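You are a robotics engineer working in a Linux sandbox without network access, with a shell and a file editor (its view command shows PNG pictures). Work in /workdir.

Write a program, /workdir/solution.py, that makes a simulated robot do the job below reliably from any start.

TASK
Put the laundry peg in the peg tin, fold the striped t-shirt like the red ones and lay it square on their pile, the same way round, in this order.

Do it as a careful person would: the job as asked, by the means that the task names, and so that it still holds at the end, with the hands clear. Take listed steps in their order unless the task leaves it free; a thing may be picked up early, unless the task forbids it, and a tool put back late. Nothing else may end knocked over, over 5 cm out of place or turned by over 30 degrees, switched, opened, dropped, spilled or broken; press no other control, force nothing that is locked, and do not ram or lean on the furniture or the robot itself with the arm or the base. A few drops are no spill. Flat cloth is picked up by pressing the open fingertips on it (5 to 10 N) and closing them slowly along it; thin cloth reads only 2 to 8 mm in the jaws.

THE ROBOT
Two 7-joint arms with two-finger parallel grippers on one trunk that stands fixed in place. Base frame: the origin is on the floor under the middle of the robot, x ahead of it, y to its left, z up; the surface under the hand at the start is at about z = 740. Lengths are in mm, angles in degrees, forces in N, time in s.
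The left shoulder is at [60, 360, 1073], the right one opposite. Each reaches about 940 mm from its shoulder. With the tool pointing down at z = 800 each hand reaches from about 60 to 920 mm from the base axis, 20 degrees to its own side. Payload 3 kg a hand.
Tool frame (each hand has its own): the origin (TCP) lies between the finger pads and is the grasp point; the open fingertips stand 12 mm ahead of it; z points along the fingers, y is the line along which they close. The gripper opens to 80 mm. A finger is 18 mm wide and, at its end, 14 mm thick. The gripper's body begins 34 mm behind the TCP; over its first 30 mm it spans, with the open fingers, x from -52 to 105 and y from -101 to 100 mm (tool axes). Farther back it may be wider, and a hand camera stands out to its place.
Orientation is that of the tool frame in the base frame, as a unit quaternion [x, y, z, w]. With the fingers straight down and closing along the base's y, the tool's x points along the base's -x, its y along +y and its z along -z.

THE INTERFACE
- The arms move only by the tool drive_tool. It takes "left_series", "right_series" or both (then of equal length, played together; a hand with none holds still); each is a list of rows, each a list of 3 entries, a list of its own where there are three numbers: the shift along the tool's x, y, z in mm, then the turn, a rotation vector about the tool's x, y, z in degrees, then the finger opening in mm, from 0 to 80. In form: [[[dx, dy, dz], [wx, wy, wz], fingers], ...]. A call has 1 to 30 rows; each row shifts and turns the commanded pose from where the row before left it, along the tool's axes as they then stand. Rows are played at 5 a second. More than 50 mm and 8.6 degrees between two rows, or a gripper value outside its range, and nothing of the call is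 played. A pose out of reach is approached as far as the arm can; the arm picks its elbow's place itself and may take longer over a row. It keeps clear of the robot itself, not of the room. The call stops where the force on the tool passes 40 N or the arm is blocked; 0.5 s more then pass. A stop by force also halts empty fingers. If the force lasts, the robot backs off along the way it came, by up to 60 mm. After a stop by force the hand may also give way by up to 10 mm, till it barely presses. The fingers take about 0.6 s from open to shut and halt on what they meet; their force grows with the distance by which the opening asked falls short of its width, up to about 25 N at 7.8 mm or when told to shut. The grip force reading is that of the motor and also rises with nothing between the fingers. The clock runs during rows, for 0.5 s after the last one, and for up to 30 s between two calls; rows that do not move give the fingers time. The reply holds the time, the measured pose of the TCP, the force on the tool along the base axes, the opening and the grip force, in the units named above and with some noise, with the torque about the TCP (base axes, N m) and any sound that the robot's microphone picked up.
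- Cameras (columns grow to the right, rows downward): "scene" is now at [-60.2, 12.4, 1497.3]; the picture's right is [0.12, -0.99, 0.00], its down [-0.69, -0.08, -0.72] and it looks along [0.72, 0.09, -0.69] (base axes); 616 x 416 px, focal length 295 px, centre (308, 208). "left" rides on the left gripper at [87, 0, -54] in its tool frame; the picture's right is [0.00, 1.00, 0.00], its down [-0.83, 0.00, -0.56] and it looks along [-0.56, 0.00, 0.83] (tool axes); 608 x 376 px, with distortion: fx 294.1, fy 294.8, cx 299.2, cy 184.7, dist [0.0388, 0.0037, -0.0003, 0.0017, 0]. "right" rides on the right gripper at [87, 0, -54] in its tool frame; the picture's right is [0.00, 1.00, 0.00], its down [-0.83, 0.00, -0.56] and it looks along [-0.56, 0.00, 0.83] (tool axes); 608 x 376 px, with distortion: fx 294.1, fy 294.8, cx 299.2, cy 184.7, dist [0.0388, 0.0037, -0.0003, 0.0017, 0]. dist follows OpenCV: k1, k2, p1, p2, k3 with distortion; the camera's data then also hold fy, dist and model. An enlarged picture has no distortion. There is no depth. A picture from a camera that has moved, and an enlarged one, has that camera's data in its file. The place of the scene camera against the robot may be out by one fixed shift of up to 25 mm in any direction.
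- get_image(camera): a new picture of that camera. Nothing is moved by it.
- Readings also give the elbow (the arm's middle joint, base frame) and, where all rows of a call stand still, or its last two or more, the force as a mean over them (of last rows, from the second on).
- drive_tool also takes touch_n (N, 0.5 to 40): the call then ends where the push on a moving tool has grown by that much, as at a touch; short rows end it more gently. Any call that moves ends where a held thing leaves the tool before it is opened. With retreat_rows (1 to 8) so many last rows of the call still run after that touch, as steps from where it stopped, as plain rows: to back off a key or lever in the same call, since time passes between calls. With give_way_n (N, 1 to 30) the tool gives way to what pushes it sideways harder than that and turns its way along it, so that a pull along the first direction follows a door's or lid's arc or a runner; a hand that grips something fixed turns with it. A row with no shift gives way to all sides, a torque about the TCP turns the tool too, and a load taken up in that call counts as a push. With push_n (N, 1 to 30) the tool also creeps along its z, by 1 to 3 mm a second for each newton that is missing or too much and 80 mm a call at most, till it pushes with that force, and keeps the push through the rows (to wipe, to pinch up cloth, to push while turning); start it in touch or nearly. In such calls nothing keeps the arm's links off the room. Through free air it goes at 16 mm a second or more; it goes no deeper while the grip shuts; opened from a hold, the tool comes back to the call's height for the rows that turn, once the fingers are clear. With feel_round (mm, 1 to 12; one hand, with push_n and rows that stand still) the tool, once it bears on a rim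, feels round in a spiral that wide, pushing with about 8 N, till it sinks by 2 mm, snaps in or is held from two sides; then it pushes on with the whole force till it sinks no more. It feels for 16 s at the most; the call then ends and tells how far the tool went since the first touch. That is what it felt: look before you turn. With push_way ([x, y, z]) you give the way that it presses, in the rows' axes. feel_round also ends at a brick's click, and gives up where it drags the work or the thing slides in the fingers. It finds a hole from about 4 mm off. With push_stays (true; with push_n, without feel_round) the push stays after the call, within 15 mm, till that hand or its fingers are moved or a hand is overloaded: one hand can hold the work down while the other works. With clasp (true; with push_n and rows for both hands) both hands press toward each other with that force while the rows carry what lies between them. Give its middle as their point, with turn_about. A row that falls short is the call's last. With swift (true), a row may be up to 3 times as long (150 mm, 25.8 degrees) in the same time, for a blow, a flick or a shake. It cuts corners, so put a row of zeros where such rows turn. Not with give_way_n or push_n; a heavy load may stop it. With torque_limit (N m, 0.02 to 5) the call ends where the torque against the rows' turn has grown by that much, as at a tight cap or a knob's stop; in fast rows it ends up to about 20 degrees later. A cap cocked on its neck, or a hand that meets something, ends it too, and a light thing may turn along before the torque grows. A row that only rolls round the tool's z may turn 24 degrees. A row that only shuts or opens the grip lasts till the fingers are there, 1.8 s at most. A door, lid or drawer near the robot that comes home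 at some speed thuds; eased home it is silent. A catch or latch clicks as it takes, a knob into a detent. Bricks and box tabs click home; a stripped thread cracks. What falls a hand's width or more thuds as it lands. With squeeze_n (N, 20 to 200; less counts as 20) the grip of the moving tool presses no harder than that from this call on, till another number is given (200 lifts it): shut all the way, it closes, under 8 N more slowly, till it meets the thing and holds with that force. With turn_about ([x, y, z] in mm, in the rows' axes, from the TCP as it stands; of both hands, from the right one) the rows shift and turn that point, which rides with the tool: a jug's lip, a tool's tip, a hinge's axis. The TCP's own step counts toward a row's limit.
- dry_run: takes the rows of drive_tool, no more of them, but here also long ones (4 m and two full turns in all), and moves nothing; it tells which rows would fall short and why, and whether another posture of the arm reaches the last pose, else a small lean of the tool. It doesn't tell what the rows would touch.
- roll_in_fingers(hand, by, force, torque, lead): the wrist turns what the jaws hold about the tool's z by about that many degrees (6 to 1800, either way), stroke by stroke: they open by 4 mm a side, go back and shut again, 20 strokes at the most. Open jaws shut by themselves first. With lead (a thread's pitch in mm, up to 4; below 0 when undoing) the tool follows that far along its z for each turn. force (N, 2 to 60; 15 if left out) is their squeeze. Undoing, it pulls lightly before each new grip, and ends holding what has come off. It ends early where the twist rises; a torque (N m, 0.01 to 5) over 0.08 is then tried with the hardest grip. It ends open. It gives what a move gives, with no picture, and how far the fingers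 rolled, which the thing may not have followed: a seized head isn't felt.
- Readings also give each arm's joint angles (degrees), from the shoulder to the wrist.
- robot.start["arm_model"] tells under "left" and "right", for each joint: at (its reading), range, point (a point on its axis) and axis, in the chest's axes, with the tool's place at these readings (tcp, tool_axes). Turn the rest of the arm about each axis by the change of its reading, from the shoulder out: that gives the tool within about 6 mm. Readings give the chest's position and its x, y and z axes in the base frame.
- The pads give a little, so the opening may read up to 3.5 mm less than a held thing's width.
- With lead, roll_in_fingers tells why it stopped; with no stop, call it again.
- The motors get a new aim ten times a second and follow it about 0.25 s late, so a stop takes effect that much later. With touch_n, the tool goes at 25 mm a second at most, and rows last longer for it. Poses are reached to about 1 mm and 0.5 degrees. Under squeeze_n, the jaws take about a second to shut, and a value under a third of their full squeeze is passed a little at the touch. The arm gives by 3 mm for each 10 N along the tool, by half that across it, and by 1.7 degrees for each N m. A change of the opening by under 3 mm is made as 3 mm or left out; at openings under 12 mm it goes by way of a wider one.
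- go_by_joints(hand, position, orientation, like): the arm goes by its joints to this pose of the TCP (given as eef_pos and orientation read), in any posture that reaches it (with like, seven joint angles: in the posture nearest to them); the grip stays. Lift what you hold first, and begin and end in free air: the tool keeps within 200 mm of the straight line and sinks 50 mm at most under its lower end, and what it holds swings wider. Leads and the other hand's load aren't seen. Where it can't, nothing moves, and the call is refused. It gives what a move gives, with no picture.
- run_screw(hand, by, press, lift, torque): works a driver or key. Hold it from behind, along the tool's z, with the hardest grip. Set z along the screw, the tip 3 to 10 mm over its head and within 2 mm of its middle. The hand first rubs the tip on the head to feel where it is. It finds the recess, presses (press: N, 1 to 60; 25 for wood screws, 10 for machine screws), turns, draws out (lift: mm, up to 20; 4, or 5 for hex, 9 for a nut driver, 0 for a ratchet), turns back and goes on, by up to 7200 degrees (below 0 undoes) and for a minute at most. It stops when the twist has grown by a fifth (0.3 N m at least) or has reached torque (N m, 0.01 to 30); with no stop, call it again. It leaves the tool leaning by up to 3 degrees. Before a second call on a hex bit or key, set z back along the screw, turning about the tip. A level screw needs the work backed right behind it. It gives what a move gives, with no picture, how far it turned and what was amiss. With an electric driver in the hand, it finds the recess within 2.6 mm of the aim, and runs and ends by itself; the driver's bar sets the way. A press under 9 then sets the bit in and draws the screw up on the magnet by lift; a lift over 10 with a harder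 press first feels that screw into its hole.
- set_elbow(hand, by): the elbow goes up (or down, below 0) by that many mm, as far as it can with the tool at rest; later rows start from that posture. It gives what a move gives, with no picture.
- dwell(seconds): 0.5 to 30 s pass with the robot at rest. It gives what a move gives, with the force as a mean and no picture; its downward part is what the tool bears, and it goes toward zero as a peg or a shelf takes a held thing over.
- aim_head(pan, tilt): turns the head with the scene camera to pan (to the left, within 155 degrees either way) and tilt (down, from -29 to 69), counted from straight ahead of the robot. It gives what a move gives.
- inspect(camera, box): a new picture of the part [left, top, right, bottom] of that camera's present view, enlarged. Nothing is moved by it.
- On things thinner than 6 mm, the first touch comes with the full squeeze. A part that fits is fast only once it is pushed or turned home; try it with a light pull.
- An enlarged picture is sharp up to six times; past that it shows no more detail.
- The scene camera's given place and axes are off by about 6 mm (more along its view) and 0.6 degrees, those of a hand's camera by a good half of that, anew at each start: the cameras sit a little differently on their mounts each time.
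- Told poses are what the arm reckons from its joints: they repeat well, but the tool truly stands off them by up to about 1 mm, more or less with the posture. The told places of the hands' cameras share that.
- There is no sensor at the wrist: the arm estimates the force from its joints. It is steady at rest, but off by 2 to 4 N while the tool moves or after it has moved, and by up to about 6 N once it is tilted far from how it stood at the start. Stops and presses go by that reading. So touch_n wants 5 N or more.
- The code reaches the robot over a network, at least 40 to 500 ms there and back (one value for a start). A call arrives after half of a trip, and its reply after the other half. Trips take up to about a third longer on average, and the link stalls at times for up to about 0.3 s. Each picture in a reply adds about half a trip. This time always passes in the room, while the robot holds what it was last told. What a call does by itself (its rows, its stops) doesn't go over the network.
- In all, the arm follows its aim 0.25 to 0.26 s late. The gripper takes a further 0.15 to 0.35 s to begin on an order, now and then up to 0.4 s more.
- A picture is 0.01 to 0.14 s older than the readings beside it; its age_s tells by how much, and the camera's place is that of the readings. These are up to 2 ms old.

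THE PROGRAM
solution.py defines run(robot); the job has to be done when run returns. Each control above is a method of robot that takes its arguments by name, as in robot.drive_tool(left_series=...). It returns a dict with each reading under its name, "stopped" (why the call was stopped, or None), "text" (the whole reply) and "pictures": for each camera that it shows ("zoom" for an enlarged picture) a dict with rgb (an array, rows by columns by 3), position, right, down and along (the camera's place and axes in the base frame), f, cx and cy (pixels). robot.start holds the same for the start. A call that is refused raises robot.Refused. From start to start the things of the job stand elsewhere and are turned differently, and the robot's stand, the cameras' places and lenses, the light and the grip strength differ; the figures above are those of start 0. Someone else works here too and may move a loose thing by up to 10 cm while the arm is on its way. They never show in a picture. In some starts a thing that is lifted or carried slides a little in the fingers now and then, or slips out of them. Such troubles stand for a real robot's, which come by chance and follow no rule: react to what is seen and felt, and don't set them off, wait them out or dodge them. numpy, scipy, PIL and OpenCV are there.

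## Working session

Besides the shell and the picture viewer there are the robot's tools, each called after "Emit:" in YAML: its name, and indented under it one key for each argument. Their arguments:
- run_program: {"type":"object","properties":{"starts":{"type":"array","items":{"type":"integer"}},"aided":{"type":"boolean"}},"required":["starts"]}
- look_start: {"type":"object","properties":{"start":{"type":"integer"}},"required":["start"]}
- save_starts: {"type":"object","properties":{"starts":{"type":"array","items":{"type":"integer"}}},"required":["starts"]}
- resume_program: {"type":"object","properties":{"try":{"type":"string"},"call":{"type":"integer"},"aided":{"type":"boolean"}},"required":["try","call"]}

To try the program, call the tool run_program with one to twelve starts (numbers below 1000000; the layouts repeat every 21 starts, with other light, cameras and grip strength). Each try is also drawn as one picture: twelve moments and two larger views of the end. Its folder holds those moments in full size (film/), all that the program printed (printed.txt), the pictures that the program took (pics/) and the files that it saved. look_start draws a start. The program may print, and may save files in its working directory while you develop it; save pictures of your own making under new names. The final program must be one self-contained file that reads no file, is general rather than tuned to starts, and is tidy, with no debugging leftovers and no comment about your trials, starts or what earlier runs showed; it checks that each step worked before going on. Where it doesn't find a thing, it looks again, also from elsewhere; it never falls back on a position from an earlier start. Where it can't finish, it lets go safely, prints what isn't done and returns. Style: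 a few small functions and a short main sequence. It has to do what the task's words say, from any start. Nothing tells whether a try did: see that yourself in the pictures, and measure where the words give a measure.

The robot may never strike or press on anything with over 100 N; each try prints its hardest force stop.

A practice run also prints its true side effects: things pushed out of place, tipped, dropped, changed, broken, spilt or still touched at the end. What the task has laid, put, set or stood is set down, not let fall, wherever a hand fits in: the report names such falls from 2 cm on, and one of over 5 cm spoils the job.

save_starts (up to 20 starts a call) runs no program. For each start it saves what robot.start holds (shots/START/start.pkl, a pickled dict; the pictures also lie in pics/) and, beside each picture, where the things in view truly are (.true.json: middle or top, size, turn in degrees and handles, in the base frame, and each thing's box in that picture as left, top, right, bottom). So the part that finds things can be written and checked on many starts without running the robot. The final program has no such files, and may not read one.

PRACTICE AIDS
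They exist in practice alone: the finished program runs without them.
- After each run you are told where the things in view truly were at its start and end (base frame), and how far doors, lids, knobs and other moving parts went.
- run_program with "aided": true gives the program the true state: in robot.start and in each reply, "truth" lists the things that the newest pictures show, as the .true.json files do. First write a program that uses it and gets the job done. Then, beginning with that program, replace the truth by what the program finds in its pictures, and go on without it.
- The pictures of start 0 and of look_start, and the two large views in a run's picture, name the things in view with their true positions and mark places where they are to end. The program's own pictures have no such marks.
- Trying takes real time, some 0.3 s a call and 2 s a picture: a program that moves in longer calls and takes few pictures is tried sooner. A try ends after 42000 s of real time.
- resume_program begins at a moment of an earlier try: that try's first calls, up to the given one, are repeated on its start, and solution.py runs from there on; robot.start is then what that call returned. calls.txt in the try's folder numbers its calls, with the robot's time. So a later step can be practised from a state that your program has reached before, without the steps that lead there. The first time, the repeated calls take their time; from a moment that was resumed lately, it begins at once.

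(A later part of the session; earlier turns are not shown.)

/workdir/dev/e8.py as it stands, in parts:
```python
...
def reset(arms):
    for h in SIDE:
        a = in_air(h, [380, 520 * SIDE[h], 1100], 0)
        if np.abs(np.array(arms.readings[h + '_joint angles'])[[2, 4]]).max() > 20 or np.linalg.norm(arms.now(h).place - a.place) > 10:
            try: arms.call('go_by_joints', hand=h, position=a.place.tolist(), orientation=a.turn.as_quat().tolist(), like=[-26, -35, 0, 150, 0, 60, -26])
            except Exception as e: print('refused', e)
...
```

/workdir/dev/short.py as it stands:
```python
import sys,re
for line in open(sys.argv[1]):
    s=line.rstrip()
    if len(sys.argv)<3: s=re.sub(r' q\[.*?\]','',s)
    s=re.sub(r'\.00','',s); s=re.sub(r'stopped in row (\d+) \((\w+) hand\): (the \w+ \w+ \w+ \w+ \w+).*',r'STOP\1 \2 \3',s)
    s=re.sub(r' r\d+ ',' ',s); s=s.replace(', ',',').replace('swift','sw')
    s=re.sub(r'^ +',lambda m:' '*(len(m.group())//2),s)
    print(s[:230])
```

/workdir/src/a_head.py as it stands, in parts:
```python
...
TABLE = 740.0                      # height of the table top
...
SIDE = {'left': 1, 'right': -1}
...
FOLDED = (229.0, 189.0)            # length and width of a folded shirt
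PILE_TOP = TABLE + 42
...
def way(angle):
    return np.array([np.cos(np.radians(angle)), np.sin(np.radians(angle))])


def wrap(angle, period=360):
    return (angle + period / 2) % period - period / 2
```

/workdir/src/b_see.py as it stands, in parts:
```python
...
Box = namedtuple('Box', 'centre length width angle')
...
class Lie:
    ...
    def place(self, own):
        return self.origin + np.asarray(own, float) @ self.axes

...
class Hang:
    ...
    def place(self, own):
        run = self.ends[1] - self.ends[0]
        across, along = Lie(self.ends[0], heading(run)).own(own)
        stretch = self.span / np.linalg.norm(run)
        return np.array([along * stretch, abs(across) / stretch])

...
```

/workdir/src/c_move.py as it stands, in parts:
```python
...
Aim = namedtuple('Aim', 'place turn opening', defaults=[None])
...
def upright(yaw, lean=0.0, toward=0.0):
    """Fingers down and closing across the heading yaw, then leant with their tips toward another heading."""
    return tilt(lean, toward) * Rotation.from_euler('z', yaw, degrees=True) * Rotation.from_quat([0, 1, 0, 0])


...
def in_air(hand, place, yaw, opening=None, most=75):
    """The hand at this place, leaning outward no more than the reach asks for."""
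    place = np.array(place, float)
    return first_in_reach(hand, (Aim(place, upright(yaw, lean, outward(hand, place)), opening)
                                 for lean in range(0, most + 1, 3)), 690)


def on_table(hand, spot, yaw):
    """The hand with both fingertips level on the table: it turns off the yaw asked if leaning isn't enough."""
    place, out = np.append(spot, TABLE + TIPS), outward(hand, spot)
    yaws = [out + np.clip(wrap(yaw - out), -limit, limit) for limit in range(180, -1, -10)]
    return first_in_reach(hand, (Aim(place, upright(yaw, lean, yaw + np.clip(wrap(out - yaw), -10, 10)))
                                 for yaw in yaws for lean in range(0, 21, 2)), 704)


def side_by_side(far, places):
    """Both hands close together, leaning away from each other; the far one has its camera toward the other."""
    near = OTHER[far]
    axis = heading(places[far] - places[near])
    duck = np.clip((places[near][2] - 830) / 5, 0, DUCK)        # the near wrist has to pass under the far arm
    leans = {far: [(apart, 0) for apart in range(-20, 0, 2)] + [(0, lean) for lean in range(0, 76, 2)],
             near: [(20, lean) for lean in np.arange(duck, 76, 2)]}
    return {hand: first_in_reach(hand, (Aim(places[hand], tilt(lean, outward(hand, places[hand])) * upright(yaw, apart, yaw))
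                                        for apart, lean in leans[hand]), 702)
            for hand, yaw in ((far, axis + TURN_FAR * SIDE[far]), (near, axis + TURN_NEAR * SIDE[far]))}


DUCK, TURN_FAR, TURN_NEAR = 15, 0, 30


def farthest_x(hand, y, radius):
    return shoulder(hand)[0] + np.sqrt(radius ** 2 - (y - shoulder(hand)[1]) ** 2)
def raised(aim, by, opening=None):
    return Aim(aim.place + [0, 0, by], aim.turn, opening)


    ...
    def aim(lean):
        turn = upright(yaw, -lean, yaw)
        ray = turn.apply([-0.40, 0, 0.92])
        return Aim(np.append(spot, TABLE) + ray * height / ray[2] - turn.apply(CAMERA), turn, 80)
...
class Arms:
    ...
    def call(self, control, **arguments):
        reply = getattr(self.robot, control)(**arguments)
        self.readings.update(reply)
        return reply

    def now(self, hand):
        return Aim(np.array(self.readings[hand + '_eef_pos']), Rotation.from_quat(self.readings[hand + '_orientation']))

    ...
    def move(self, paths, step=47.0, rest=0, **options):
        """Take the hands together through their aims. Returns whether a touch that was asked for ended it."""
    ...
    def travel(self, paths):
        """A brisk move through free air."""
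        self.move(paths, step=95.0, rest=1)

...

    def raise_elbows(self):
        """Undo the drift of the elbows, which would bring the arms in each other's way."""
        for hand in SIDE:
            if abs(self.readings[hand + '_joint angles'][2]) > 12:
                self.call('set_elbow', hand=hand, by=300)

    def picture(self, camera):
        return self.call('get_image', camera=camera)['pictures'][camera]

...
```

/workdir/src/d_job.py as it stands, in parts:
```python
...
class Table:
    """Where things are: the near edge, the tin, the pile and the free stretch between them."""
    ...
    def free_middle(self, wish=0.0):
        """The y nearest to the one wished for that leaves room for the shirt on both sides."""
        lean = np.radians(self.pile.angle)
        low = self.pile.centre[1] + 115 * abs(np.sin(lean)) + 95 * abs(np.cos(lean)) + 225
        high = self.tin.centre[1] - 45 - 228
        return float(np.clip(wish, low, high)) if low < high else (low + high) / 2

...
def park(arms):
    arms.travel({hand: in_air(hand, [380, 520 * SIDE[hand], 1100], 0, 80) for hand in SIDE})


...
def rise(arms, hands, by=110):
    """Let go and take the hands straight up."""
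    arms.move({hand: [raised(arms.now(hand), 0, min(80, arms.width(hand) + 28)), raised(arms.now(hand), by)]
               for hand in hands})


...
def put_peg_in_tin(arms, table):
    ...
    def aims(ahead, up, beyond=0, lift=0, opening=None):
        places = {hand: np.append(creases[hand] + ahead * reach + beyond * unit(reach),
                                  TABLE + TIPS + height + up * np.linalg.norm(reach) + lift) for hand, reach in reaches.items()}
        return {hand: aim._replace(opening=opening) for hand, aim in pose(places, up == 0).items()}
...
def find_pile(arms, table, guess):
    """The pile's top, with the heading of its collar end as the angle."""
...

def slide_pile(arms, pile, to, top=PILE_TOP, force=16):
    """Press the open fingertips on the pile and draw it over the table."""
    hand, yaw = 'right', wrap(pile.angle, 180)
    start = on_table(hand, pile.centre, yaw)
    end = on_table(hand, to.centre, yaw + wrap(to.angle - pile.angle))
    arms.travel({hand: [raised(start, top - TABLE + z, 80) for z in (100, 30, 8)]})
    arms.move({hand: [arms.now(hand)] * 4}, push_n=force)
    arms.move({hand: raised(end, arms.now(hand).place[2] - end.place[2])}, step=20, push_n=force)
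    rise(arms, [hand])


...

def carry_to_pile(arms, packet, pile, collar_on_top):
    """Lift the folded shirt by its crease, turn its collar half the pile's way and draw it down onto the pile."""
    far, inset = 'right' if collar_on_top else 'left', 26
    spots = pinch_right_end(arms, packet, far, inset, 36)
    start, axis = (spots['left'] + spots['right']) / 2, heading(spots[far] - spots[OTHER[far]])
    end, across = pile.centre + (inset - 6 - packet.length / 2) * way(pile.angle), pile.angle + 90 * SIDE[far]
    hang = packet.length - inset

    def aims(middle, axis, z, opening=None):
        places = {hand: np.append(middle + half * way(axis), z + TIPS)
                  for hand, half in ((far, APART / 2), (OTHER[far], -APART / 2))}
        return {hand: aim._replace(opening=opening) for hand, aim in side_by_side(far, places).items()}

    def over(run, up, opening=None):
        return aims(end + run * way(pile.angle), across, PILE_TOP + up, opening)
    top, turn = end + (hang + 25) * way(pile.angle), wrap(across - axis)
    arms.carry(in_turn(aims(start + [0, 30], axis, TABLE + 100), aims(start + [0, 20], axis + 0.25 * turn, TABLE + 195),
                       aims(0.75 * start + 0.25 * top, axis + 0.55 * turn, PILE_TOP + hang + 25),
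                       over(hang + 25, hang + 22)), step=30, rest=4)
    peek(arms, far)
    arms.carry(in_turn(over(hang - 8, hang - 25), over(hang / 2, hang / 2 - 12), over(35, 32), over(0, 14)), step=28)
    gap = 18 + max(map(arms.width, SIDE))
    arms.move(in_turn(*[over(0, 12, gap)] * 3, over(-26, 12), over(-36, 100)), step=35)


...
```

```bash
cd /workdir; python3 - <<'E'
import re
p='src/c_move.py'; s=open(p).read()
a=s.index('    def raise_elbows'); b=s.index('    def picture')
s=s[:a]+'''    def unwind(self, hand, aim):
        """Go there with the elbow up again, if it has drifted to where it gets in the other arm's way."""
        if np.abs(self.readings[hand + '_joint angles'][2:5:2]).max() > 25:
            try:
                self.call('go_by_joints', hand=hand, position=aim.place.tolist(), orientation=aim.turn.as_quat().tolist(),
                          like=[-26 * SIDE[hand], -35, 0, 150, 0, 60, -26 * SIDE[hand]])
            except self.robot.Refused:
                pass

'''+s[b:]
s=s.replace("duck = np.clip((places[near][2] - 830) / 5, 0, DUCK) ","duck = np.clip((places[near][2] - 830) / 5, 0, 15)   ")
s=s.replace("((far, axis + TURN_FAR * SIDE[far]), (near, axis + TURN_NEAR * SIDE[far]))","((far, axis), (near, axis + 30 * SIDE[far]))")
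s=s.replace("DUCK, TURN_FAR, TURN_NEAR = 15, 0, 30\n\n\n","")
open(p,'w').write(s)
E
grep -n "#1 " runs/017_start1/log.txt | head -2; grep -B1 -A3 "=====" runs/017_start1/log.txt | python3 dev/short.py /dev/stdin q | head -30; python3 -c "
import pickle;S=pickle.load(open('/workdir/shots/0/start.pkl','rb'));print(S['arm_model'])"
```

```text
1:#1 t1.8 r5 swift L[379,519,1100] F[-1,-1,-1] w80.0 g0 q[-7,-38,-17,148,-11,69,-17] R[380,-520,1100] F[0,-1,2] w80.0 g0 q[-11,-37,-14,148,-9,68,-19] 
#3 t4.1 hand by
===== fold -123 (-17,-14,-7,-14,2.30)
#4 t7.0 sw L[549,-198,885] F[-1,1,-2] w40.0 g0 q[33,40,17,98,-40,22,49] R[699,-458,885] F[-2,-1,2] w40.0 g0 q[-3,41,-6,84,1,75,-9]
#5 t8.5 L[549,-328,835] F[-1,0,0] w40.0 g0 q[46,64,16,61,-37,35,47] R[699,-328,835] F[-1,-2,2] w40.0 g0 q[5,44,-3,85,3,71,1]
#6 t10.1 L[549,-238,870] F[0,-2,-1] w40.0 g0 q[38,46,15,90,-43,23,53] R[698,-238,870] F[-1,0,2] w40.0 g0 q[10,43,0,82,4,75,8]
--
#15 t30.4 hand position orientation like
===== fold -25 (131,-23,141,-17,2.50)
#16 t33.1 sw L[549,-100,885] F[-2,1,-3] w40.0 g0 q[18,32,25,112,-42,23,44] R[698,-360,885] F[-1,-2,2] w40.0 g0 q[5,40,-6,86,4,75,-3]
#17 t34.6 L[549,-229,836] F[-1,0,-2] w40.0 g0 q[33,51,21,85,-43,32,48] R[700,-229,835] F[-2,-2,2] w40.0 g0 q[13,47,-3,81,6,72,8]
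#18 t36.1 L[549,-140,870] F[-2,-1,-2] w40.0 g0 q[27,36,16,108,-52,14,57] R[699,-140,870] F[-1,-2,2] w40.0 g0 q[18,48,0,74,6,78,15]
--
#28 t58.7 hand position orientation like
===== fold 40 (-72,92,-72,80,2.90)
#29 t61.2 sw L[548,-35,884] F[-1,0,-2] w40.0 g0 q[15,26,22,122,-38,17,38] R[698,-294,885] F[-2,-2,4] w40.0 g0 q[-8,41,17,85,-9,75,11]
#30 t62.7 L[549,-164,835] F[0,0,-1] w40.0 g0 q[30,43,17,100,-41,24,47] R[699,-165,835] F[-1,-1,2] w40.0 g0 q[3,51,18,76,-8,74,20]
#31 t64.9 L[550,-75,871] F[-1,-1,-1] w40.0 g0 q[28,30,9,118,-50,7,53] R[699,-75,871] F[0,-1,2] w40.0 g0 q[10,55,19,64,-7,82,26]
--
#41 t91.8 hand position orientation like
===== carry -123 right (132,128,143,144,3)
#42 t94.1 sw L[548,27,885] F[-1,-1,-1] w40.0 g0 q[13,20,18,131,-30,11,27] R[700,-235,884] F[-1,-1,2] w40.0 g0 q[-4,44,19,81,-9,76,16]
#43 t95.6 L[549,-103,835] F[-1,0,-2] w40.0 g0 q[32,36,10,111,-35,16,41] R[699,-103,835] F[-2,-2,3] w40.0 g0 q[7,55,20,69,-9,77,25]
#44 t96.7 L[549,-93,852] F[-1,-2,-1] w40.0 g0 q[33,33,7,115,-38,10,45] R[700,-94,852] F[-1,-2,2] w40.0 g0 q[8,55,20,67,-9,79,26]
--
#55 t120.6 hand position orientation like
===== carry -25 right (130,-2,142,-2,1.40)
#56 t122.9 sw L[548,125,885] F[-2,0,-1] w40.0 g0 q[5,14,18,142,-13,5,4] R[698,-134,885] F[-1,0,1] w40.0 g0 q[4,44,20,82,-10,70,24]
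#57 t124.4 L[549,-5,835] F[0,1,-1] w40.0 g0 q[33,28,2,126,-22,6,25] R[699,-5,835] F[-2,0,2] w40.0 g0 q[16,61,19,59,-10,75,32]
#58 t125.5 L[550,5,852] F[-2,-1,-3] w40.0 g0 q[34,25,-1,130,-23,0,26] R[700,5,852] F[-1,-1,3] w40.0 g0 q[18,63,19,53,-9,81,32]
--
{'left': {'at': [0.55, -14.4, -0.15, 134.28, -0.05, 60.15, 0.37], 'range': [[-164.0, 164.0], [-99.0, 99.0], [-164.0, 164.0], [6.0, 174.0], [-164.0, 164.0], [-33.0, 179.0], [-209.0, 119.0]], 'point': [[60.0, 360.0, 0.0], [60.0, 360.0, 0.0], [-18.6, 360.8, 306.1], [61.3, 360.2, 326.6], [435.4, 357.5, 206.9], [435.4, 357.5, 206.9], [523.3, 356.8, 99.8]], 'axis': [[0.0, 0.0, -1.0], [0.0096, 1.0, 0.0], [0.2487, -0.0024, -0.9686], [0.007, 1.0, -0.0007], [-0.8671, 0.0064, 0.4981], [0.0074, 1.0, 0.0], [0.0005, 0.0, 1.0]], 'slides': [False, False, False, False, False, False, False], 'tcp': [523.3, 356.9, -0.2], 'tool_axes': [[-1.0, 0.0009, 0.0005], [0.0009, 1.0, 0.0], [-0.0005, 0.0, -1.0]]}, 'right': {'at': [15.34, 16.77, 4.51, 97.53, -1.43, 65.76, 20.27], 'range': [[-164.0, 164.0], [-99.0, 99.0], [-164.0, 164.0], [6.0, 174.0], [-164.0, 164.0], [-33.0, 179.0], [-209.0, 119.0]], 'point': [[60.0, -360.0, 0.0], [60.0, -360.0, 0.0], [147.9, -335.9, 302.6], [222.1, -308.8, 278.8], [583.1, -177.8, 196.3], [583.1, -177.8, 196.3], [665.7, -147.4, 89.3]], 'axis': [[0.0, 0.0, 1.0], [-0.2645, 0.9644, 0.0], [0.2782, 0.0763, 0.9575], [-0.3364, 0.9415, 0.0227], [0.8555, 0.3155, -0.4106], [-0.3461, 0.9382, 0.0], [-0.0001, -0.0001, -1.0]], 'slides': [False, False, False, False, False, False, False], 'tcp': [665.7, -147.4, -10.7], 'tool_axes': [[-1.0, 0.0004, 0.0001], [0.0004, 1.0, -0.0001], [-0.0001, -0.0001, -1.0]]}}
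```

```bash
cd /workdir; python3 - <<'E'
p='src/c_move.py'; s=open(p).read()
s=s.replace("like=[-26 * SIDE[hand], -35, 0, 150, 0, 60, -26 * SIDE[hand]]","like=[-26, -35, 0, 150, 0, 60, -26]")
open(p,'w').write(s)
p='src/d_job.py'; s=open(p).read()
s=s.replace('''    arms.travel({hand: in_air(hand, [380, 520 * SIDE[hand], 1100], 0, 80) for hand in SIDE})
''','''    aims = {hand: in_air(hand, [380, 520 * SIDE[hand], 1100], 0, 80) for hand in SIDE}
    arms.travel(aims)
    for hand, aim in aims.items():
        arms.unwind(hand, aim)
''')
a=s.index('def slide_pile'); b=s.index('def carry_to_pile')
s=s[:a]+'''def slide_pile(arms, pile, to, top=PILE_TOP, force=10, step=14):
    """Press the open fingertips on the pile and draw it over the table."""
    hand, yaw = 'right', wrap(pile.angle, 180)
    start = on_table(hand, pile.centre, yaw)
    end = on_table(hand, to.centre, yaw + wrap(to.angle - pile.angle))
    arms.travel({hand: [raised(start, top - TABLE + z, 80) for z in (100, 30, 6)]})
    arms.move({hand: [arms.now(hand)] * 5}, push_n=force)
    arms.move({hand: raised(end, arms.now(hand).place[2] - end.place[2])}, step=step, push_n=force)
    rise(arms, [hand])


def push_pile(arms, pile, side, distance, turn):
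    """Push the pile along an arc, both fingertips at its foot; side is the heading of the push against the pile's."""
    def aim(share, back, up=0):
        centre = pile.centre + share * distance * way(pile.angle + side + share * turn / 2)
        toward = pile.angle + side + share * turn
        spot = centre - (FOLDED[int(side != 0)] / 2 + 14 + back) * way(toward)
        return Aim(np.append(spot, TABLE + 20 + up), upright(toward + 180, 40, toward), 80)
    above = Aim(aim(0, 30, 150).place, upright(90), 80)
    arms.travel({'right': [above, aim(0, 25, 120), aim(0, 25, 25)]})
    arms.move({'right': [aim(0, 20)] + [aim(share, 0) for share in np.linspace(0, 1, 4)]}, step=PUSH_STEP)
    arms.travel({'right': [aim(1, 30), aim(1, 35, 120), above._replace(place=aim(1, 35, 150).place)]})
    return pile._replace(centre=pile.centre + distance * way(pile.angle + side + turn / 2), angle=pile.angle + turn)


PUSH_STEP = 20


def push_pile_to(arms, pile, to):
    """One push from its side and one from its near end, which share the turn."""
    turn, share = wrap(to.angle - pile.angle), 0.5
    for _ in range(6):
        ways = way(pile.angle + np.array([share * turn / 2 - 90, (1 + share) * turn / 2]))
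        across, ahead = np.linalg.solve(ways, to.centre - pile.centre)
        share = abs(across) / (abs(across) + max(ahead, 0) + 1)
    if across > 12:
        pile = push_pile(arms, pile, -90, across, share * turn)
    if ahead > 12:
        push_pile(arms, pile, 0, ahead, (1 - share) * turn)


'''+s[b:]
open(p,'w').write(s)
E
cat > dev/e9.py <<'E'

import os
_N = int(os.getcwd().split('start')[-1].split('_')[0]) if 'start' in os.getcwd() else 0
def both(arms):
    return [(np.round(t['centre'][:2]).astype(int).tolist(), round(wrap(t['yaw'] + 90))) for t in _S['truth'] or [] if t['name'].startswith('folded')]
def dev_run(robot):
    arms = Arms(robot)
    table = Table(arms); put_peg_in_tin(arms, table); table.middle = table.free_middle()
    home = find_pile(arms, table, table.pile); print('home', np.round(np.hstack(home)), both(arms)); pile = home
    for force, step in ((8, 14), (12, 10), (6, 25)):
        near = Box(np.array([636., min(-220, table.middle - 170)]), *FOLDED, 12)
        try: slide_pile(arms, pile, near, force=force, step=step)
        except Trouble as t: print(str(t)[:60]); rise(arms, ['right'])
        pile = find_pile(arms, table, near); print(force, step, 'near', near.centre, np.round(np.hstack(pile)), both(arms))
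        try: push_pile_to(arms, pile, home)
        except Trouble as t: print(str(t)[:60]); rise(arms, ['right'])
        pile = find_pile(arms, table, home); print('   back', np.round(np.hstack(pile)), both(arms))
E
dev/build.sh dev/e9.py; python3 dev/fake.py 0 2>&1 | tail
```

```text
home [ 764. -341.  230.  189.   15.] []
8 14 near [ 636. -220.] [ 766. -343.  226.  185.   15.] []
   back [ 764. -341.  229.  189.   15.] []
12 10 near [ 636. -220.] [ 766. -343.  226.  185.   15.] []
   back [ 764. -341.  229.  189.   15.] []
6 25 near [ 636. -220.] [ 766. -343.  226.  185.   15.] []
   back [ 764. -341.  229.  189.   15.] []
sim time 62.0
{}
```

Emit:
run_program:
  starts: [0,1,3,5,8,9,10,11,14,15,17,20]
  aided: true

```text
start 0: the program ran to its end; ended at 116 s after 65 calls; force stops 1, the hardest at 49 N; side effects: none; picture: runs/018_start0/film.png
truly, at the start (base frame, mm): laundry peg middle [622.0, -131.0, 748.0], turned -34.0 degrees; tin top [740.0, 400.0, 744.0], turned 0.0 degrees; striped t-shirt middle [801.0, 102.0, 762.0], its own corners (two of the hem, then the upper outer ends) [[752.0, 74.0, 743.0], [804.0, 108.0, 742.0], [839.0, 43.0, 741.0], [747.0, 212.0, 742.0]], the middle of its top edge [843.0, 141.0, 742.0], 22% lying open; folded red t-shirt middle [763.0, -341.0, 771.0], turned -64.0 degrees; folded red t-shirt middle [760.0, -341.0, 750.0], turned -67.0 degrees; peg tin middle [740.0, 400.0, 757.0], turned 0.0 degrees
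truly, at the end (base frame, mm): laundry peg middle [722.0, 398.0, 752.0], turned 0.0 degrees; tin top [740.0, 400.0, 744.0], turned 0.0 degrees; striped t-shirt middle [801.0, 102.0, 762.0], its own corners (two of the hem, then the upper outer ends) [[752.0, 74.0, 743.0], [804.0, 108.0, 742.0], [839.0, 43.0, 741.0], [747.0, 212.0, 742.0]], the middle of its top edge [843.0, 141.0, 742.0], 22% lying open; folded red t-shirt middle [751.0, -330.0, 771.0], turned -60.0 degrees; folded red t-shirt middle [748.0, -339.0, 750.0], turned -66.0 degrees; peg tin middle [740.0, 400.0, 757.0], turned 0.0 degrees
home [ 753. -341.  223.  182.   27.] [([763, -341], 26), ([760, -341], 23)]
8 14 near [ 636. -220.] [ 653. -246.  219.  193.   14.] [([660, -241], 13), ([675, -254], 12)]
   back [ 734. -332.  219.  181.   27.] [([742, -332], 25), ([745, -338], 24)]
12 10 near [ 636. -220.] [ 637. -225.  219.  182.   12.] [([646, -225], 11), ([650, -223], 9)]
stopped in row 3 (right hand): the force on the tool passed 
   back [ 710. -356.  228.  183.   24.] [([716, -356], 22), ([713, -358], 16)]
6 25 near [ 636. -220.] [ 709. -355.  230.  183.   22.] [([716, -356], 22), ([713, -358], 16)]
   back [ 739. -333.  228.  183.   31.] [([751, -330], 30), ([748, -339], 24)]
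sim time 115.4

start 1: the program ran to its end; ended at 144 s after 81 calls; force stops 1, the hardest at 50 N; side effects: yd pile was pushed out of place; yd pile was pushed out of place; picture: runs/018_start1/film.png
truly, at the start (base frame, mm): laundry peg middle [690.0, -282.0, 748.0], turned -3.0 degrees; tin top [740.0, 250.0, 744.0], turned 0.0 degrees; striped t-shirt middle [721.0, -50.0, 762.0], its own corners (two of the hem, then the upper outer ends) [[670.0, -72.0, 743.0], [725.0, -44.0, 742.0], [752.0, -112.0, 741.0], [679.0, 66.0, 742.0]], the middle of its top edge [767.0, -15.0, 742.0], 22% lying open; peg tin middle [740.0, 250.0, 757.0], turned 0.0 degrees; folded red t-shirt middle [835.0, -435.0, 771.0], turned -78.0 degrees; folded red t-shirt middle [834.0, -426.0, 750.0], turned -80.0 degrees
truly, at the end (base frame, mm): laundry peg middle [721.0, 250.0, 752.0], turned 0.0 degrees; tin top [740.0, 250.0, 744.0], turned 0.0 degrees; striped t-shirt middle [617.0, -116.0, 757.0], its own corners (two of the hem, then the upper outer ends) [[558.0, -120.0, 742.0], [628.0, -118.0, 742.0], [629.0, -196.0, 743.0], [614.0, 5.0, 742.0]], the middle of its top edge [682.0, -104.0, 742.0], 23% lying open; folded red t-shirt middle [746.0, -379.0, 750.0], turned -94.0 degrees; folded red t-shirt middle [685.0, -266.0, 768.0], turned -86.0 degrees; peg tin middle [740.0, 250.0, 757.0], turned 0.0 degrees
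home [ 823. -435.  223.  181.   12.] [([835, -435], 12), ([834, -426], 10)]
8 14 near [ 636. -220.] [ 651. -235.  221.  182.   12.] [([662, -236], 13), ([662, -228], 10)]
   back [ 805. -426.  224.  181.   12.] [([816, -426], 12), ([816, -421], 9)]
12 10 near [ 636. -220.] [ 639. -223.  221.  182.   11.] [([650, -224], 12), ([651, -221], 9)]
   back [ 790. -446.  202.  180.   -7.] [([790, -446], -8), ([787, -453], -9)]
6 25 near [ 636. -220.] [ 699. -320.  292.  252.  -82.] [([683, -264], 4), ([746, -379], -4)]
stopped in row 3 (right hand): the force on the tool passed 
   back [ 783. -332.  283.  141.   77.] [([746, -379], -4), ([685, -266], 4)]
sim time 143.5

start 3: the program ran to its end; ended at 63 s after 39 calls; force stops 1, the hardest at 40 N; side effects: yd pile was pushed out of place; picture: runs/018_start3/film.png
truly, at the start (base frame, mm): laundry peg middle [604.0, -82.0, 748.0], turned 130.0 degrees; tin top [740.0, 350.0, 744.0], turned 0.0 degrees; striped t-shirt middle [737.0, 79.0, 762.0], its own corners (two of the hem, then the upper outer ends) [[695.0, 44.0, 743.0], [740.0, 86.0, 742.0], [785.0, 28.0, 741.0], [665.0, 179.0, 742.0]], the middle of its top edge [773.0, 125.0, 742.0], 22% lying open; peg tin middle [740.0, 350.0, 757.0], turned 0.0 degrees
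truly, at the end (base frame, mm): laundry peg middle [723.0, 352.0, 752.0], turned 180.0 degrees; tin top [740.0, 350.0, 744.0], turned 0.0 degrees; striped t-shirt middle [737.0, 79.0, 762.0], its own corners (two of the hem, then the upper outer ends) [[695.0, 44.0, 743.0], [740.0, 86.0, 742.0], [785.0, 28.0, 741.0], [665.0, 179.0, 742.0]], the middle of its top edge [773.0, 125.0, 742.0], 22% lying open; folded red t-shirt middle [700.0, -329.0, 771.0], turned -102.0 degrees; folded red t-shirt middle [700.0, -325.0, 750.0], turned -102.0 degrees; peg tin middle [740.0, 350.0, 757.0], turned 0.0 degrees
home [ 858. -389.  221.  179.  -28.] [([869, -389], -28), ([868, -380], -31)]
8 14 near [ 636. -220.] [ 660. -217.  229.  180.    1.] [([661, -216], 3), ([693, -221], -4)]
stopped in row 8 (right hand): the force on the tool passed 
Traceback (most recent call last):
  File "solution.py", line 1143, in run
    try: (globals().get('dev_run') or _run)(robot)
         ~~~~~~~~~~~~~~~~~~~~~~~~~~~~~~~~~~^^^^^^^
  File "solution.py", line 1085, in dev_run
    pile = find_pile(arms, table, home); print('   back', np.round(np.hstack(pile)), both(arms))
  File "solution.py", line 1130, in g
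    try: r = fn(*a, **k)
             ~~^^^^^^^^^
  File "solution.py", line 940, in find_pile
    raise Trouble('the pile is not in view')
<run_path>.Trouble: the pile is not in view

sim time 62.7

start 5: the program ran to its end; ended at 75 s after 51 calls; force stops 1, the hardest at 88 N; side effects: yd pile was pushed out of place; yd pile was pushed out of place; picture: runs/018_start5/film.png
truly, at the start (base frame, mm): laundry peg middle [833.0, -294.0, 748.0], turned 168.0 degrees; tin top [790.0, 200.0, 744.0], turned 0.0 degrees; striped t-shirt middle [782.0, -70.0, 762.0], its own corners (two of the hem, then the upper outer ends) [[728.0, -84.0, 743.0], [787.0, -65.0, 742.0], [804.0, -136.0, 741.0], [758.0, 51.0, 742.0]], the middle of its top edge [833.0, -43.0, 742.0], 22% lying open; peg tin middle [790.0, 200.0, 757.0], turned 0.0 degrees; folded red t-shirt middle [788.0, -536.0, 771.0], turned -81.0 degrees; folded red t-shirt middle [788.0, -527.0, 750.0], turned -83.0 degrees
truly, at the end (base frame, mm): laundry peg middle [773.0, 201.0, 752.0], turned -180.0 degrees; tin top [790.0, 200.0, 744.0], turned 0.0 degrees; striped t-shirt middle [782.0, -70.0, 762.0], its own corners (two of the hem, then the upper outer ends) [[728.0, -84.0, 743.0], [787.0, -65.0, 742.0], [804.0, -136.0, 741.0], [758.0, 51.0, 742.0]], the middle of its top edge [833.0, -43.0, 742.0], 22% lying open; folded red t-shirt middle [680.0, -305.0, 750.0], turned -79.0 degrees; folded red t-shirt middle [644.0, -255.0, 771.0], turned -77.0 degrees
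home [ 784. -539.  220.  178.    9.] [([788, -536], 9), ([788, -527], 7)]
8 14 near [ 636.         -241.50009155] [ 663. -277.  235.  203.  -80.] [([651, -252], 13), ([684, -305], 10)]
stopped in row 5 (right hand): the force on the tool passed 
Traceback (most recent call last):
  File "solution.py", line 1143, in run
    try: (globals().get('dev_run') or _run)(robot)
         ~~~~~~~~~~~~~~~~~~~~~~~~~~~~~~~~~~^^^^^^^
  File "solution.py", line 1085, in dev_run
    pile = find_pile(arms, table, home); print('   back', np.round(np.hstack(pile)), both(arms))
  File "solution.py", line 1130, in g
    try: r = fn(*a, **k)
             ~~^^^^^^^^^
  File "solution.py", line 940, in find_pile
    raise Trouble('the pile is not in view')
<run_path>.Trouble: the pile is not in view

sim time 74.6

start 8: the program ran to its end; ended at 69 s after 50 calls; force stops 1, the hardest at 40 N; side effects: yd pile was pushed out of place; picture: runs/018_start8/film.png
truly, at the start (base frame, mm): laundry peg middle [830.0, -319.0, 748.0], turned -166.0 degrees; tin top [740.0, 150.0, 744.0], turned 0.0 degrees; striped t-shirt middle [753.0, -155.0, 762.0], its own corners (two of the hem, then the upper outer ends) [[704.0, -183.0, 743.0], [756.0, -149.0, 742.0], [790.0, -214.0, 741.0], [699.0, -44.0, 742.0]], the middle of its top edge [795.0, -117.0, 742.0], 22% lying open; peg tin middle [740.0, 150.0, 757.0], turned 0.0 degrees
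truly, at the end (base frame, mm): laundry peg middle [720.0, 149.0, 752.0], turned -180.0 degrees; tin top [740.0, 150.0, 744.0], turned 0.0 degrees; striped t-shirt middle [750.0, -138.0, 761.0], its own corners (two of the hem, then the upper outer ends) [[696.0, -152.0, 742.0], [759.0, -134.0, 742.0], [781.0, -209.0, 741.0], [712.0, -23.0, 741.0]], the middle of its top edge [799.0, -108.0, 742.0], 22% lying open; folded red t-shirt middle [660.0, -351.0, 771.0], turned -77.0 degrees; peg tin middle [740.0, 150.0, 757.0], turned 0.0 degrees; folded red t-shirt middle [658.0, -346.0, 750.0], turned -77.0 degrees
home [ 767. -615.  221.  182.   33.] [([774, -601], 34), ([769, -603], 31)]
8 14 near [ 636.   -293.25] [ 640. -307.  221.  181.   13.] [([649, -296], 13), ([648, -296], 12)]
stopped in row 8 (right hand): the force on the tool passed 
Traceback (most recent call last):
  File "solution.py", line 1143, in run
    try: (globals().get('dev_run') or _run)(robot)
         ~~~~~~~~~~~~~~~~~~~~~~~~~~~~~~~~~~^^^^^^^
  File "solution.py", line 1085, in dev_run
    pile = find_pile(arms, table, home); print('   back', np.round(np.hstack(pile)), both(arms))
  File "solution.py", line 1130, in g
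    try: r = fn(*a, **k)
             ~~^^^^^^^^^
  File "solution.py", line 940, in find_pile
    raise Trouble('the pile is not in view')
<run_path>.Trouble: the pile is not in view

sim time 68.7

start 9: the program ran to its end; ended at 95 s after 60 calls; force stops 1, the hardest at 40 N; side effects: yd pile was pushed out of place; picture: runs/018_start9/film.png
truly, at the start (base frame, mm): laundry peg middle [794.0, -301.0, 748.0], turned -29.0 degrees; tin top [740.0, 250.0, 744.0], turned 0.0 degrees; striped t-shirt middle [702.0, -75.0, 762.0], its own corners (two of the hem, then the upper outer ends) [[653.0, -102.0, 743.0], [706.0, -69.0, 742.0], [739.0, -135.0, 741.0], [652.0, 37.0, 742.0]], the middle of its top edge [746.0, -38.0, 742.0], 22% lying open; peg tin middle [740.0, 250.0, 757.0], turned 0.0 degrees
truly, at the end (base frame, mm): laundry peg middle [721.0, 247.0, 752.0], turned 0.0 degrees; tin top [740.0, 250.0, 744.0], turned 0.0 degrees; striped t-shirt middle [751.0, -321.0, 759.0], its own corners (two of the hem, then the upper outer ends) [[705.0, -356.0, 742.0], [759.0, -313.0, 742.0], [801.0, -380.0, 741.0], [685.0, -219.0, 741.0]], the middle of its top edge [796.0, -279.0, 742.0], 22% lying open; folded red t-shirt middle [715.0, -505.0, 771.0], turned -83.0 degrees; folded red t-shirt middle [711.0, -503.0, 750.0], turned -86.0 degrees; peg tin middle [740.0, 250.0, 757.0], turned 0.0 degrees
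home [ 756. -489.  223.  180.   21.] [([759, -486], 21), ([756, -482], 18)]
8 14 near [ 636. -220.] [ 641. -225.  221.  181.   13.] [([643, -223], 13), ([642, -215], 10)]
stopped in row 4 (right hand): the force on the tool passed 
   back [ 702. -506.  220.  176.    8.] [([715, -505], 7), ([711, -503], 4)]
Traceback (most recent call last):
  File "solution.py", line 1143, in run
    try: (globals().get('dev_run') or _run)(robot)
         ~~~~~~~~~~~~~~~~~~~~~~~~~~~~~~~~~~^^^^^^^
  File "solution.py", line 1082, in dev_run
    pile = find_pile(arms, table, near); print(force, step, 'near', near.centre, np.round(np.hstack(pile)), both(arms))
  File "solution.py", line 1130, in g
    try: r = fn(*a, **k)
             ~~^^^^^^^^^
  File "solution.py", line 940, in find_pile
    raise Trouble('the pile is not in view')
<run_path>.Trouble: the pile is not in view

sim time 94.1

start 10: the program ran to its end; ended at 49 s after 36 calls; force stops 1, the hardest at 40 N; side effects: yd pile was pushed out of place; picture: runs/018_start10/film.png
truly, at the start (base frame, mm): laundry peg middle [578.0, -136.0, 748.0], turned 104.0 degrees; tin top [740.0, 300.0, 744.0], turned 0.0 degrees; striped t-shirt middle [762.0, -1.0, 762.0], its own corners (two of the hem, then the upper outer ends) [[725.0, -42.0, 743.0], [763.0, 6.0, 742.0], [817.0, -44.0, 741.0], [675.0, 87.0, 742.0]], the middle of its top edge [790.0, 50.0, 742.0], 22% lying open; peg tin middle [740.0, 300.0, 757.0], turned 0.0 degrees
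truly, at the end (base frame, mm): laundry peg middle [723.0, 298.0, 752.0], turned 180.0 degrees; tin top [740.0, 300.0, 744.0], turned 0.0 degrees; striped t-shirt middle [762.0, -1.0, 762.0], its own corners (two of the hem, then the upper outer ends) [[725.0, -42.0, 743.0], [763.0, 6.0, 742.0], [817.0, -44.0, 741.0], [675.0, 87.0, 742.0]], the middle of its top edge [790.0, 50.0, 742.0], 22% lying open; folded red t-shirt middle [663.0, -328.0, 771.0], turned -85.0 degrees; folded red t-shirt middle [676.0, -321.0, 750.0], turned -86.0 degrees; peg tin middle [740.0, 300.0, 757.0], turned 0.0 degrees
home [ 837. -391.  226.  183.   -2.] [([842, -395], -2), ([841, -394], -5)]
8 14 near [ 636. -220.] [ 648. -224.  220.  183.   11.] [([650, -226], 11), ([661, -224], 8)]
stopped in row 12 (right hand): the force on the tool passed
Traceback (most recent call last):
  File "solution.py", line 1143, in run
    try: (globals().get('dev_run') or _run)(robot)
         ~~~~~~~~~~~~~~~~~~~~~~~~~~~~~~~~~~^^^^^^^
  File "solution.py", line 1085, in dev_run
    pile = find_pile(arms, table, home); print('   back', np.round(np.hstack(pile)), both(arms))
  File "solution.py", line 1130, in g
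    try: r = fn(*a, **k)
             ~~^^^^^^^^^
  File "solution.py", line 940, in find_pile
    raise Trouble('the pile is not in view')
<run_path>.Trouble: the pile is not in view

sim time 48.9

start 11: the program ran to its end; ended at 97 s after 64 calls; force stops 2, the hardest at 49 N; side effects: yd pile was pushed out of place; picture: runs/018_start11/film.png
truly, at the start (base frame, mm): laundry peg middle [726.0, -218.0, 748.0], turned 22.0 degrees; tin top [740.0, 350.0, 744.0], turned 0.0 degrees; striped t-shirt middle [686.0, 9.0, 762.0], its own corners (two of the hem, then the upper outer ends) [[643.0, -27.0, 743.0], [688.0, 16.0, 742.0], [734.0, -41.0, 741.0], [612.0, 108.0, 742.0]], the middle of its top edge [720.0, 56.0, 742.0], 22% lying open; peg tin middle [740.0, 350.0, 757.0], turned 0.0 degrees
truly, at the end (base frame, mm): laundry peg middle [711.0, 347.0, 769.0], turned 1.0 degrees; tin top [740.0, 350.0, 744.0], turned 0.0 degrees; striped t-shirt middle [685.0, 9.0, 761.0], its own corners (two of the hem, then the upper outer ends) [[643.0, -27.0, 742.0], [688.0, 16.0, 742.0], [734.0, -41.0, 741.0], [612.0, 108.0, 742.0]], the middle of its top edge [720.0, 56.0, 742.0], 22% lying open; folded red t-shirt middle [638.0, -275.0, 771.0], turned -88.0 degrees; folded red t-shirt middle [639.0, -270.0, 750.0], turned -88.0 degrees; peg tin middle [740.0, 350.0, 757.0], turned 0.0 degrees
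home [ 751. -396.  222.  180.  -18.] [([759, -395], -19), ([757, -389], -22)]
8 14 near [ 636. -220.] [ 647. -232.  226.  211.    4.] [([649, -220], 7), ([673, -249], -1)]
stopped in row 9 (right hand): the force on the tool passed 
   back [ 696. -373.  200.  181.  -10.] [([692, -368], -12), ([689, -375], -14)]
12 10 near [ 636. -220.] [ 624. -221.  220.  182.   11.] [([632, -219], 10), ([633, -216], 8)]
stopped in row 9 (right hand): the force on the tool passed 
Traceback (most recent call last):
  File "solution.py", line 1143, in run
    try: (globals().get('dev_run') or _run)(robot)
         ~~~~~~~~~~~~~~~~~~~~~~~~~~~~~~~~~~^^^^^^^
  File "solution.py", line 1085, in dev_run
    pile = find_pile(arms, table, home); print('   back', np.round(np.hstack(pile)), both(arms))
  File "solution.py", line 1130, in g
    try: r = fn(*a, **k)
             ~~^^^^^^^^^
  File "solution.py", line 940, in find_pile
    raise Trouble('the pile is not in view')
<run_path>.Trouble: the pile is not in view

sim time 97.3

start 14: the program ran to its end; ended at 110 s after 64 calls; force stops 2, the hardest at 40 N; side effects: none; picture: runs/018_start14/film.png
truly, at the start (base frame, mm): laundry peg middle [621.0, -143.0, 748.0], turned 26.0 degrees; tin top [740.0, 350.0, 744.0], turned 0.0 degrees; striped t-shirt middle [722.0, 32.0, 762.0], its own corners (two of the hem, then the upper outer ends) [[673.0, 6.0, 743.0], [726.0, 38.0, 742.0], [759.0, -28.0, 741.0], [672.0, 144.0, 742.0]], the middle of its top edge [766.0, 70.0, 742.0], 22% lying open; peg tin middle [740.0, 350.0, 757.0], turned 0.0 degrees
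truly, at the end (base frame, mm): laundry peg middle [723.0, 351.0, 752.0], turned -1.0 degrees; tin top [740.0, 350.0, 744.0], turned 0.0 degrees; striped t-shirt middle [722.0, 32.0, 762.0], its own corners (two of the hem, then the upper outer ends) [[673.0, 6.0, 743.0], [726.0, 38.0, 742.0], [759.0, -28.0, 741.0], [672.0, 144.0, 742.0]], the middle of its top edge [766.0, 70.0, 742.0], 22% lying open; folded red t-shirt middle [757.0, -375.0, 771.0], turned -88.0 degrees; folded red t-shirt middle [756.0, -373.0, 750.0], turned -90.0 degrees; peg tin middle [740.0, 350.0, 757.0], turned 0.0 degrees
home [ 759. -381.  224.  182.    1.] [([768, -380], 1), ([766, -377], -2)]
8 14 near [ 636. -220.] [ 656. -238.  220.  190.    9.] [([662, -233], 9), ([675, -240], 6)]
stopped in row 7 (right hand): the force on the tool passed 
   back [ 689. -374.  219.  183.    3.] [([693, -377], 2), ([697, -375], 0)]
12 10 near [ 636. -220.] [ 688. -374.  219.  183.    3.] [([693, -377], 2), ([697, -375], 0)]
stopped in row 15 (right hand): the force on the tool passed
   back [ 735. -365.  224.  183.    3.] [([742, -369], 3), ([742, -366], 1)]
6 25 near [ 636. -220.] [ 735. -365.  224.  182.    3.] [([742, -369], 3), ([742, -366], 1)]
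   back [ 749. -376.  225.  182.    2.] [([757, -375], 2), ([756, -373], 0)]
sim time 109.3

start 15: the program ran to its end; ended at 79 s after 50 calls; force stops 1, the hardest at 40 N; side effects: yd pile was pushed out of place; picture: runs/018_start15/film.png
truly, at the start (base frame, mm): laundry peg middle [836.0, -242.0, 748.0], turned 15.0 degrees; tin top [740.0, 300.0, 744.0], turned 0.0 degrees; striped t-shirt middle [737.0, -70.0, 762.0], its own corners (two of the hem, then the upper outer ends) [[698.0, -109.0, 743.0], [739.0, -63.0, 742.0], [789.0, -117.0, 741.0], [657.0, 23.0, 742.0]], the middle of its top edge [768.0, -21.0, 742.0], 22% lying open; folded red t-shirt middle [798.0, -439.0, 771.0], turned -78.0 degrees; folded red t-shirt middle [797.0, -430.0, 750.0], turned -81.0 degrees; peg tin middle [740.0, 300.0, 757.0], turned 0.0 degrees
truly, at the end (base frame, mm): laundry peg middle [721.0, 298.0, 752.0], turned 0.0 degrees; tin top [740.0, 300.0, 744.0], turned 0.0 degrees; striped t-shirt middle [727.0, -76.0, 760.0], its own corners (two of the hem, then the upper outer ends) [[686.0, -118.0, 742.0], [732.0, -65.0, 742.0], [782.0, -121.0, 741.0], [643.0, 16.0, 742.0]], the middle of its top edge [762.0, -21.0, 746.0], 22% lying open; folded red t-shirt middle [665.0, -351.0, 771.0], turned -82.0 degrees; folded red t-shirt middle [687.0, -340.0, 750.0], turned -81.0 degrees; peg tin middle [740.0, 300.0, 757.0], turned 0.0 degrees
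home [ 793. -440.  224.  182.   12.] [([798, -439], 12), ([797, -430], 9)]
8 14 near [ 636. -220.] [ 645. -236.  219.  210.   11.] [([644, -225], 12), ([668, -250], 9)]
stopped in row 11 (right hand): the force on the tool passed
Traceback (most recent call last):
  File "solution.py", line 1143, in run
    try: (globals().get('dev_run') or _run)(robot)
         ~~~~~~~~~~~~~~~~~~~~~~~~~~~~~~~~~~^^^^^^^
  File "solution.py", line 1085, in dev_run
    pile = find_pile(arms, table, home); print('   back', np.round(np.hstack(pile)), both(arms))
  File "solution.py", line 1130, in g
    try: r = fn(*a, **k)
             ~~^^^^^^^^^
  File "solution.py", line 940, in find_pile
    raise Trouble('the pile is not in view')
<run_path>.Trouble: the pile is not in view

sim time 78.2

start 17: the program ran to its end; ended at 78 s after 50 calls; force stops 1, the hardest at 40 N; side effects: yd pile was pushed out of place; picture: runs/018_start17/film.png
truly, at the start (base frame, mm): laundry peg middle [765.0, -309.0, 748.0], turned 48.0 degrees; tin top [740.0, 250.0, 744.0], turned 0.0 degrees; striped t-shirt middle [777.0, -111.0, 762.0], its own corners (two of the hem, then the upper outer ends) [[726.0, -132.0, 743.0], [782.0, -106.0, 742.0], [807.0, -175.0, 741.0], [738.0, 5.0, 742.0]], the middle of its top edge [825.0, -78.0, 742.0], 22% lying open; peg tin middle [740.0, 250.0, 757.0], turned 0.0 degrees; folded red t-shirt middle [784.0, -502.0, 771.0], turned -118.0 degrees; folded red t-shirt middle [782.0, -493.0, 750.0], turned -121.0 degrees
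truly, at the end (base frame, mm): laundry peg middle [721.0, 245.0, 752.0], turned 0.0 degrees; tin top [740.0, 250.0, 744.0], turned 0.0 degrees; striped t-shirt middle [764.0, -152.0, 759.0], its own corners (two of the hem, then the upper outer ends) [[719.0, -200.0, 742.0], [770.0, -137.0, 742.0], [810.0, -197.0, 741.0], [692.0, -48.0, 742.0]], the middle of its top edge [805.0, -98.0, 742.0], 23% lying open; folded red t-shirt middle [656.0, -393.0, 771.0], turned -103.0 degrees; folded red t-shirt middle [667.0, -400.0, 750.0], turned -102.0 degrees; peg tin middle [740.0, 250.0, 757.0], turned 0.0 degrees
home [ 775. -499.  221.  179.  -28.] [([784, -502], -28), ([782, -493], -31)]
8 14 near [ 636. -220.] [ 651. -234.  216.  187.    5.] [([657, -232], 6), ([673, -241], 1)]
stopped in row 15 (right hand): the force on the tool passed
Traceback (most recent call last):
  File "solution.py", line 1143, in run
    try: (globals().get('dev_run') or _run)(robot)
         ~~~~~~~~~~~~~~~~~~~~~~~~~~~~~~~~~~^^^^^^^
  File "solution.py", line 1085, in dev_run
    pile = find_pile(arms, table, home); print('   back', np.round(np.hstack(pile)), both(arms))
  File "solution.py", line 1130, in g
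    try: r = fn(*a, **k)
             ~~^^^^^^^^^
  File "solution.py", line 940, in find_pile
    raise Trouble('the pile is not in view')
<run_path>.Trouble: the pile is not in view

sim time 77.4

start 20: the program ran to its end; ended at 49 s after 36 calls; force stops 1, the hardest at 40 N; side effects: yd pile was pushed out of place; picture: runs/018_start20/film.png
truly, at the start (base frame, mm): laundry peg middle [577.0, -176.0, 748.0], turned 148.0 degrees; tin top [740.0, 250.0, 744.0], turned 0.0 degrees; striped t-shirt middle [798.0, -118.0, 762.0], its own corners (two of the hem, then the upper outer ends) [[749.0, -144.0, 743.0], [802.0, -112.0, 742.0], [834.0, -178.0, 741.0], [749.0, -5.0, 742.0]], the middle of its top edge [842.0, -81.0, 742.0], 22% lying open; peg tin middle [740.0, 250.0, 757.0], turned 0.0 degrees; folded red t-shirt middle [725.0, -481.0, 771.0], turned -110.0 degrees; folded red t-shirt middle [724.0, -475.0, 750.0], turned -112.0 degrees
truly, at the end (base frame, mm): laundry peg middle [735.0, 253.0, 752.0], turned 180.0 degrees; tin top [740.0, 250.0, 744.0], turned 0.0 degrees; striped t-shirt middle [792.0, -95.0, 761.0], its own corners (two of the hem, then the upper outer ends) [[738.0, -95.0, 742.0], [802.0, -94.0, 742.0], [805.0, -170.0, 741.0], [777.0, 25.0, 741.0]], the middle of its top edge [846.0, -76.0, 742.0], 22% lying open; folded red t-shirt middle [658.0, -267.0, 771.0], turned -87.0 degrees; folded red t-shirt middle [659.0, -263.0, 750.0], turned -88.0 degrees; peg tin middle [740.0, 250.0, 757.0], turned 0.0 degrees
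home [ 718. -487.  224.  182.  -20.] [([725, -481], -20), ([724, -475], -22)]
8 14 near [ 636. -220.] [ 646. -237.  223.  184.    7.] [([653, -230], 7), ([655, -224], 5)]
stopped in row 7 (right hand): the force on the tool passed 
Traceback (most recent call last):
  File "solution.py", line 1143, in run
    try: (globals().get('dev_run') or _run)(robot)
         ~~~~~~~~~~~~~~~~~~~~~~~~~~~~~~~~~~^^^^^^^
  File "solution.py", line 1085, in dev_run
    pile = find_pile(arms, table, home); print('   back', np.round(np.hstack(pile)), both(arms))
  File "solution.py", line 1130, in g
    try: r = fn(*a, **k)
             ~~^^^^^^^^^
  File "solution.py", line 940, in find_pile
    raise Trouble('the pile is not in view')
<run_path>.Trouble: the pile is not in view

sim time 49.1
```

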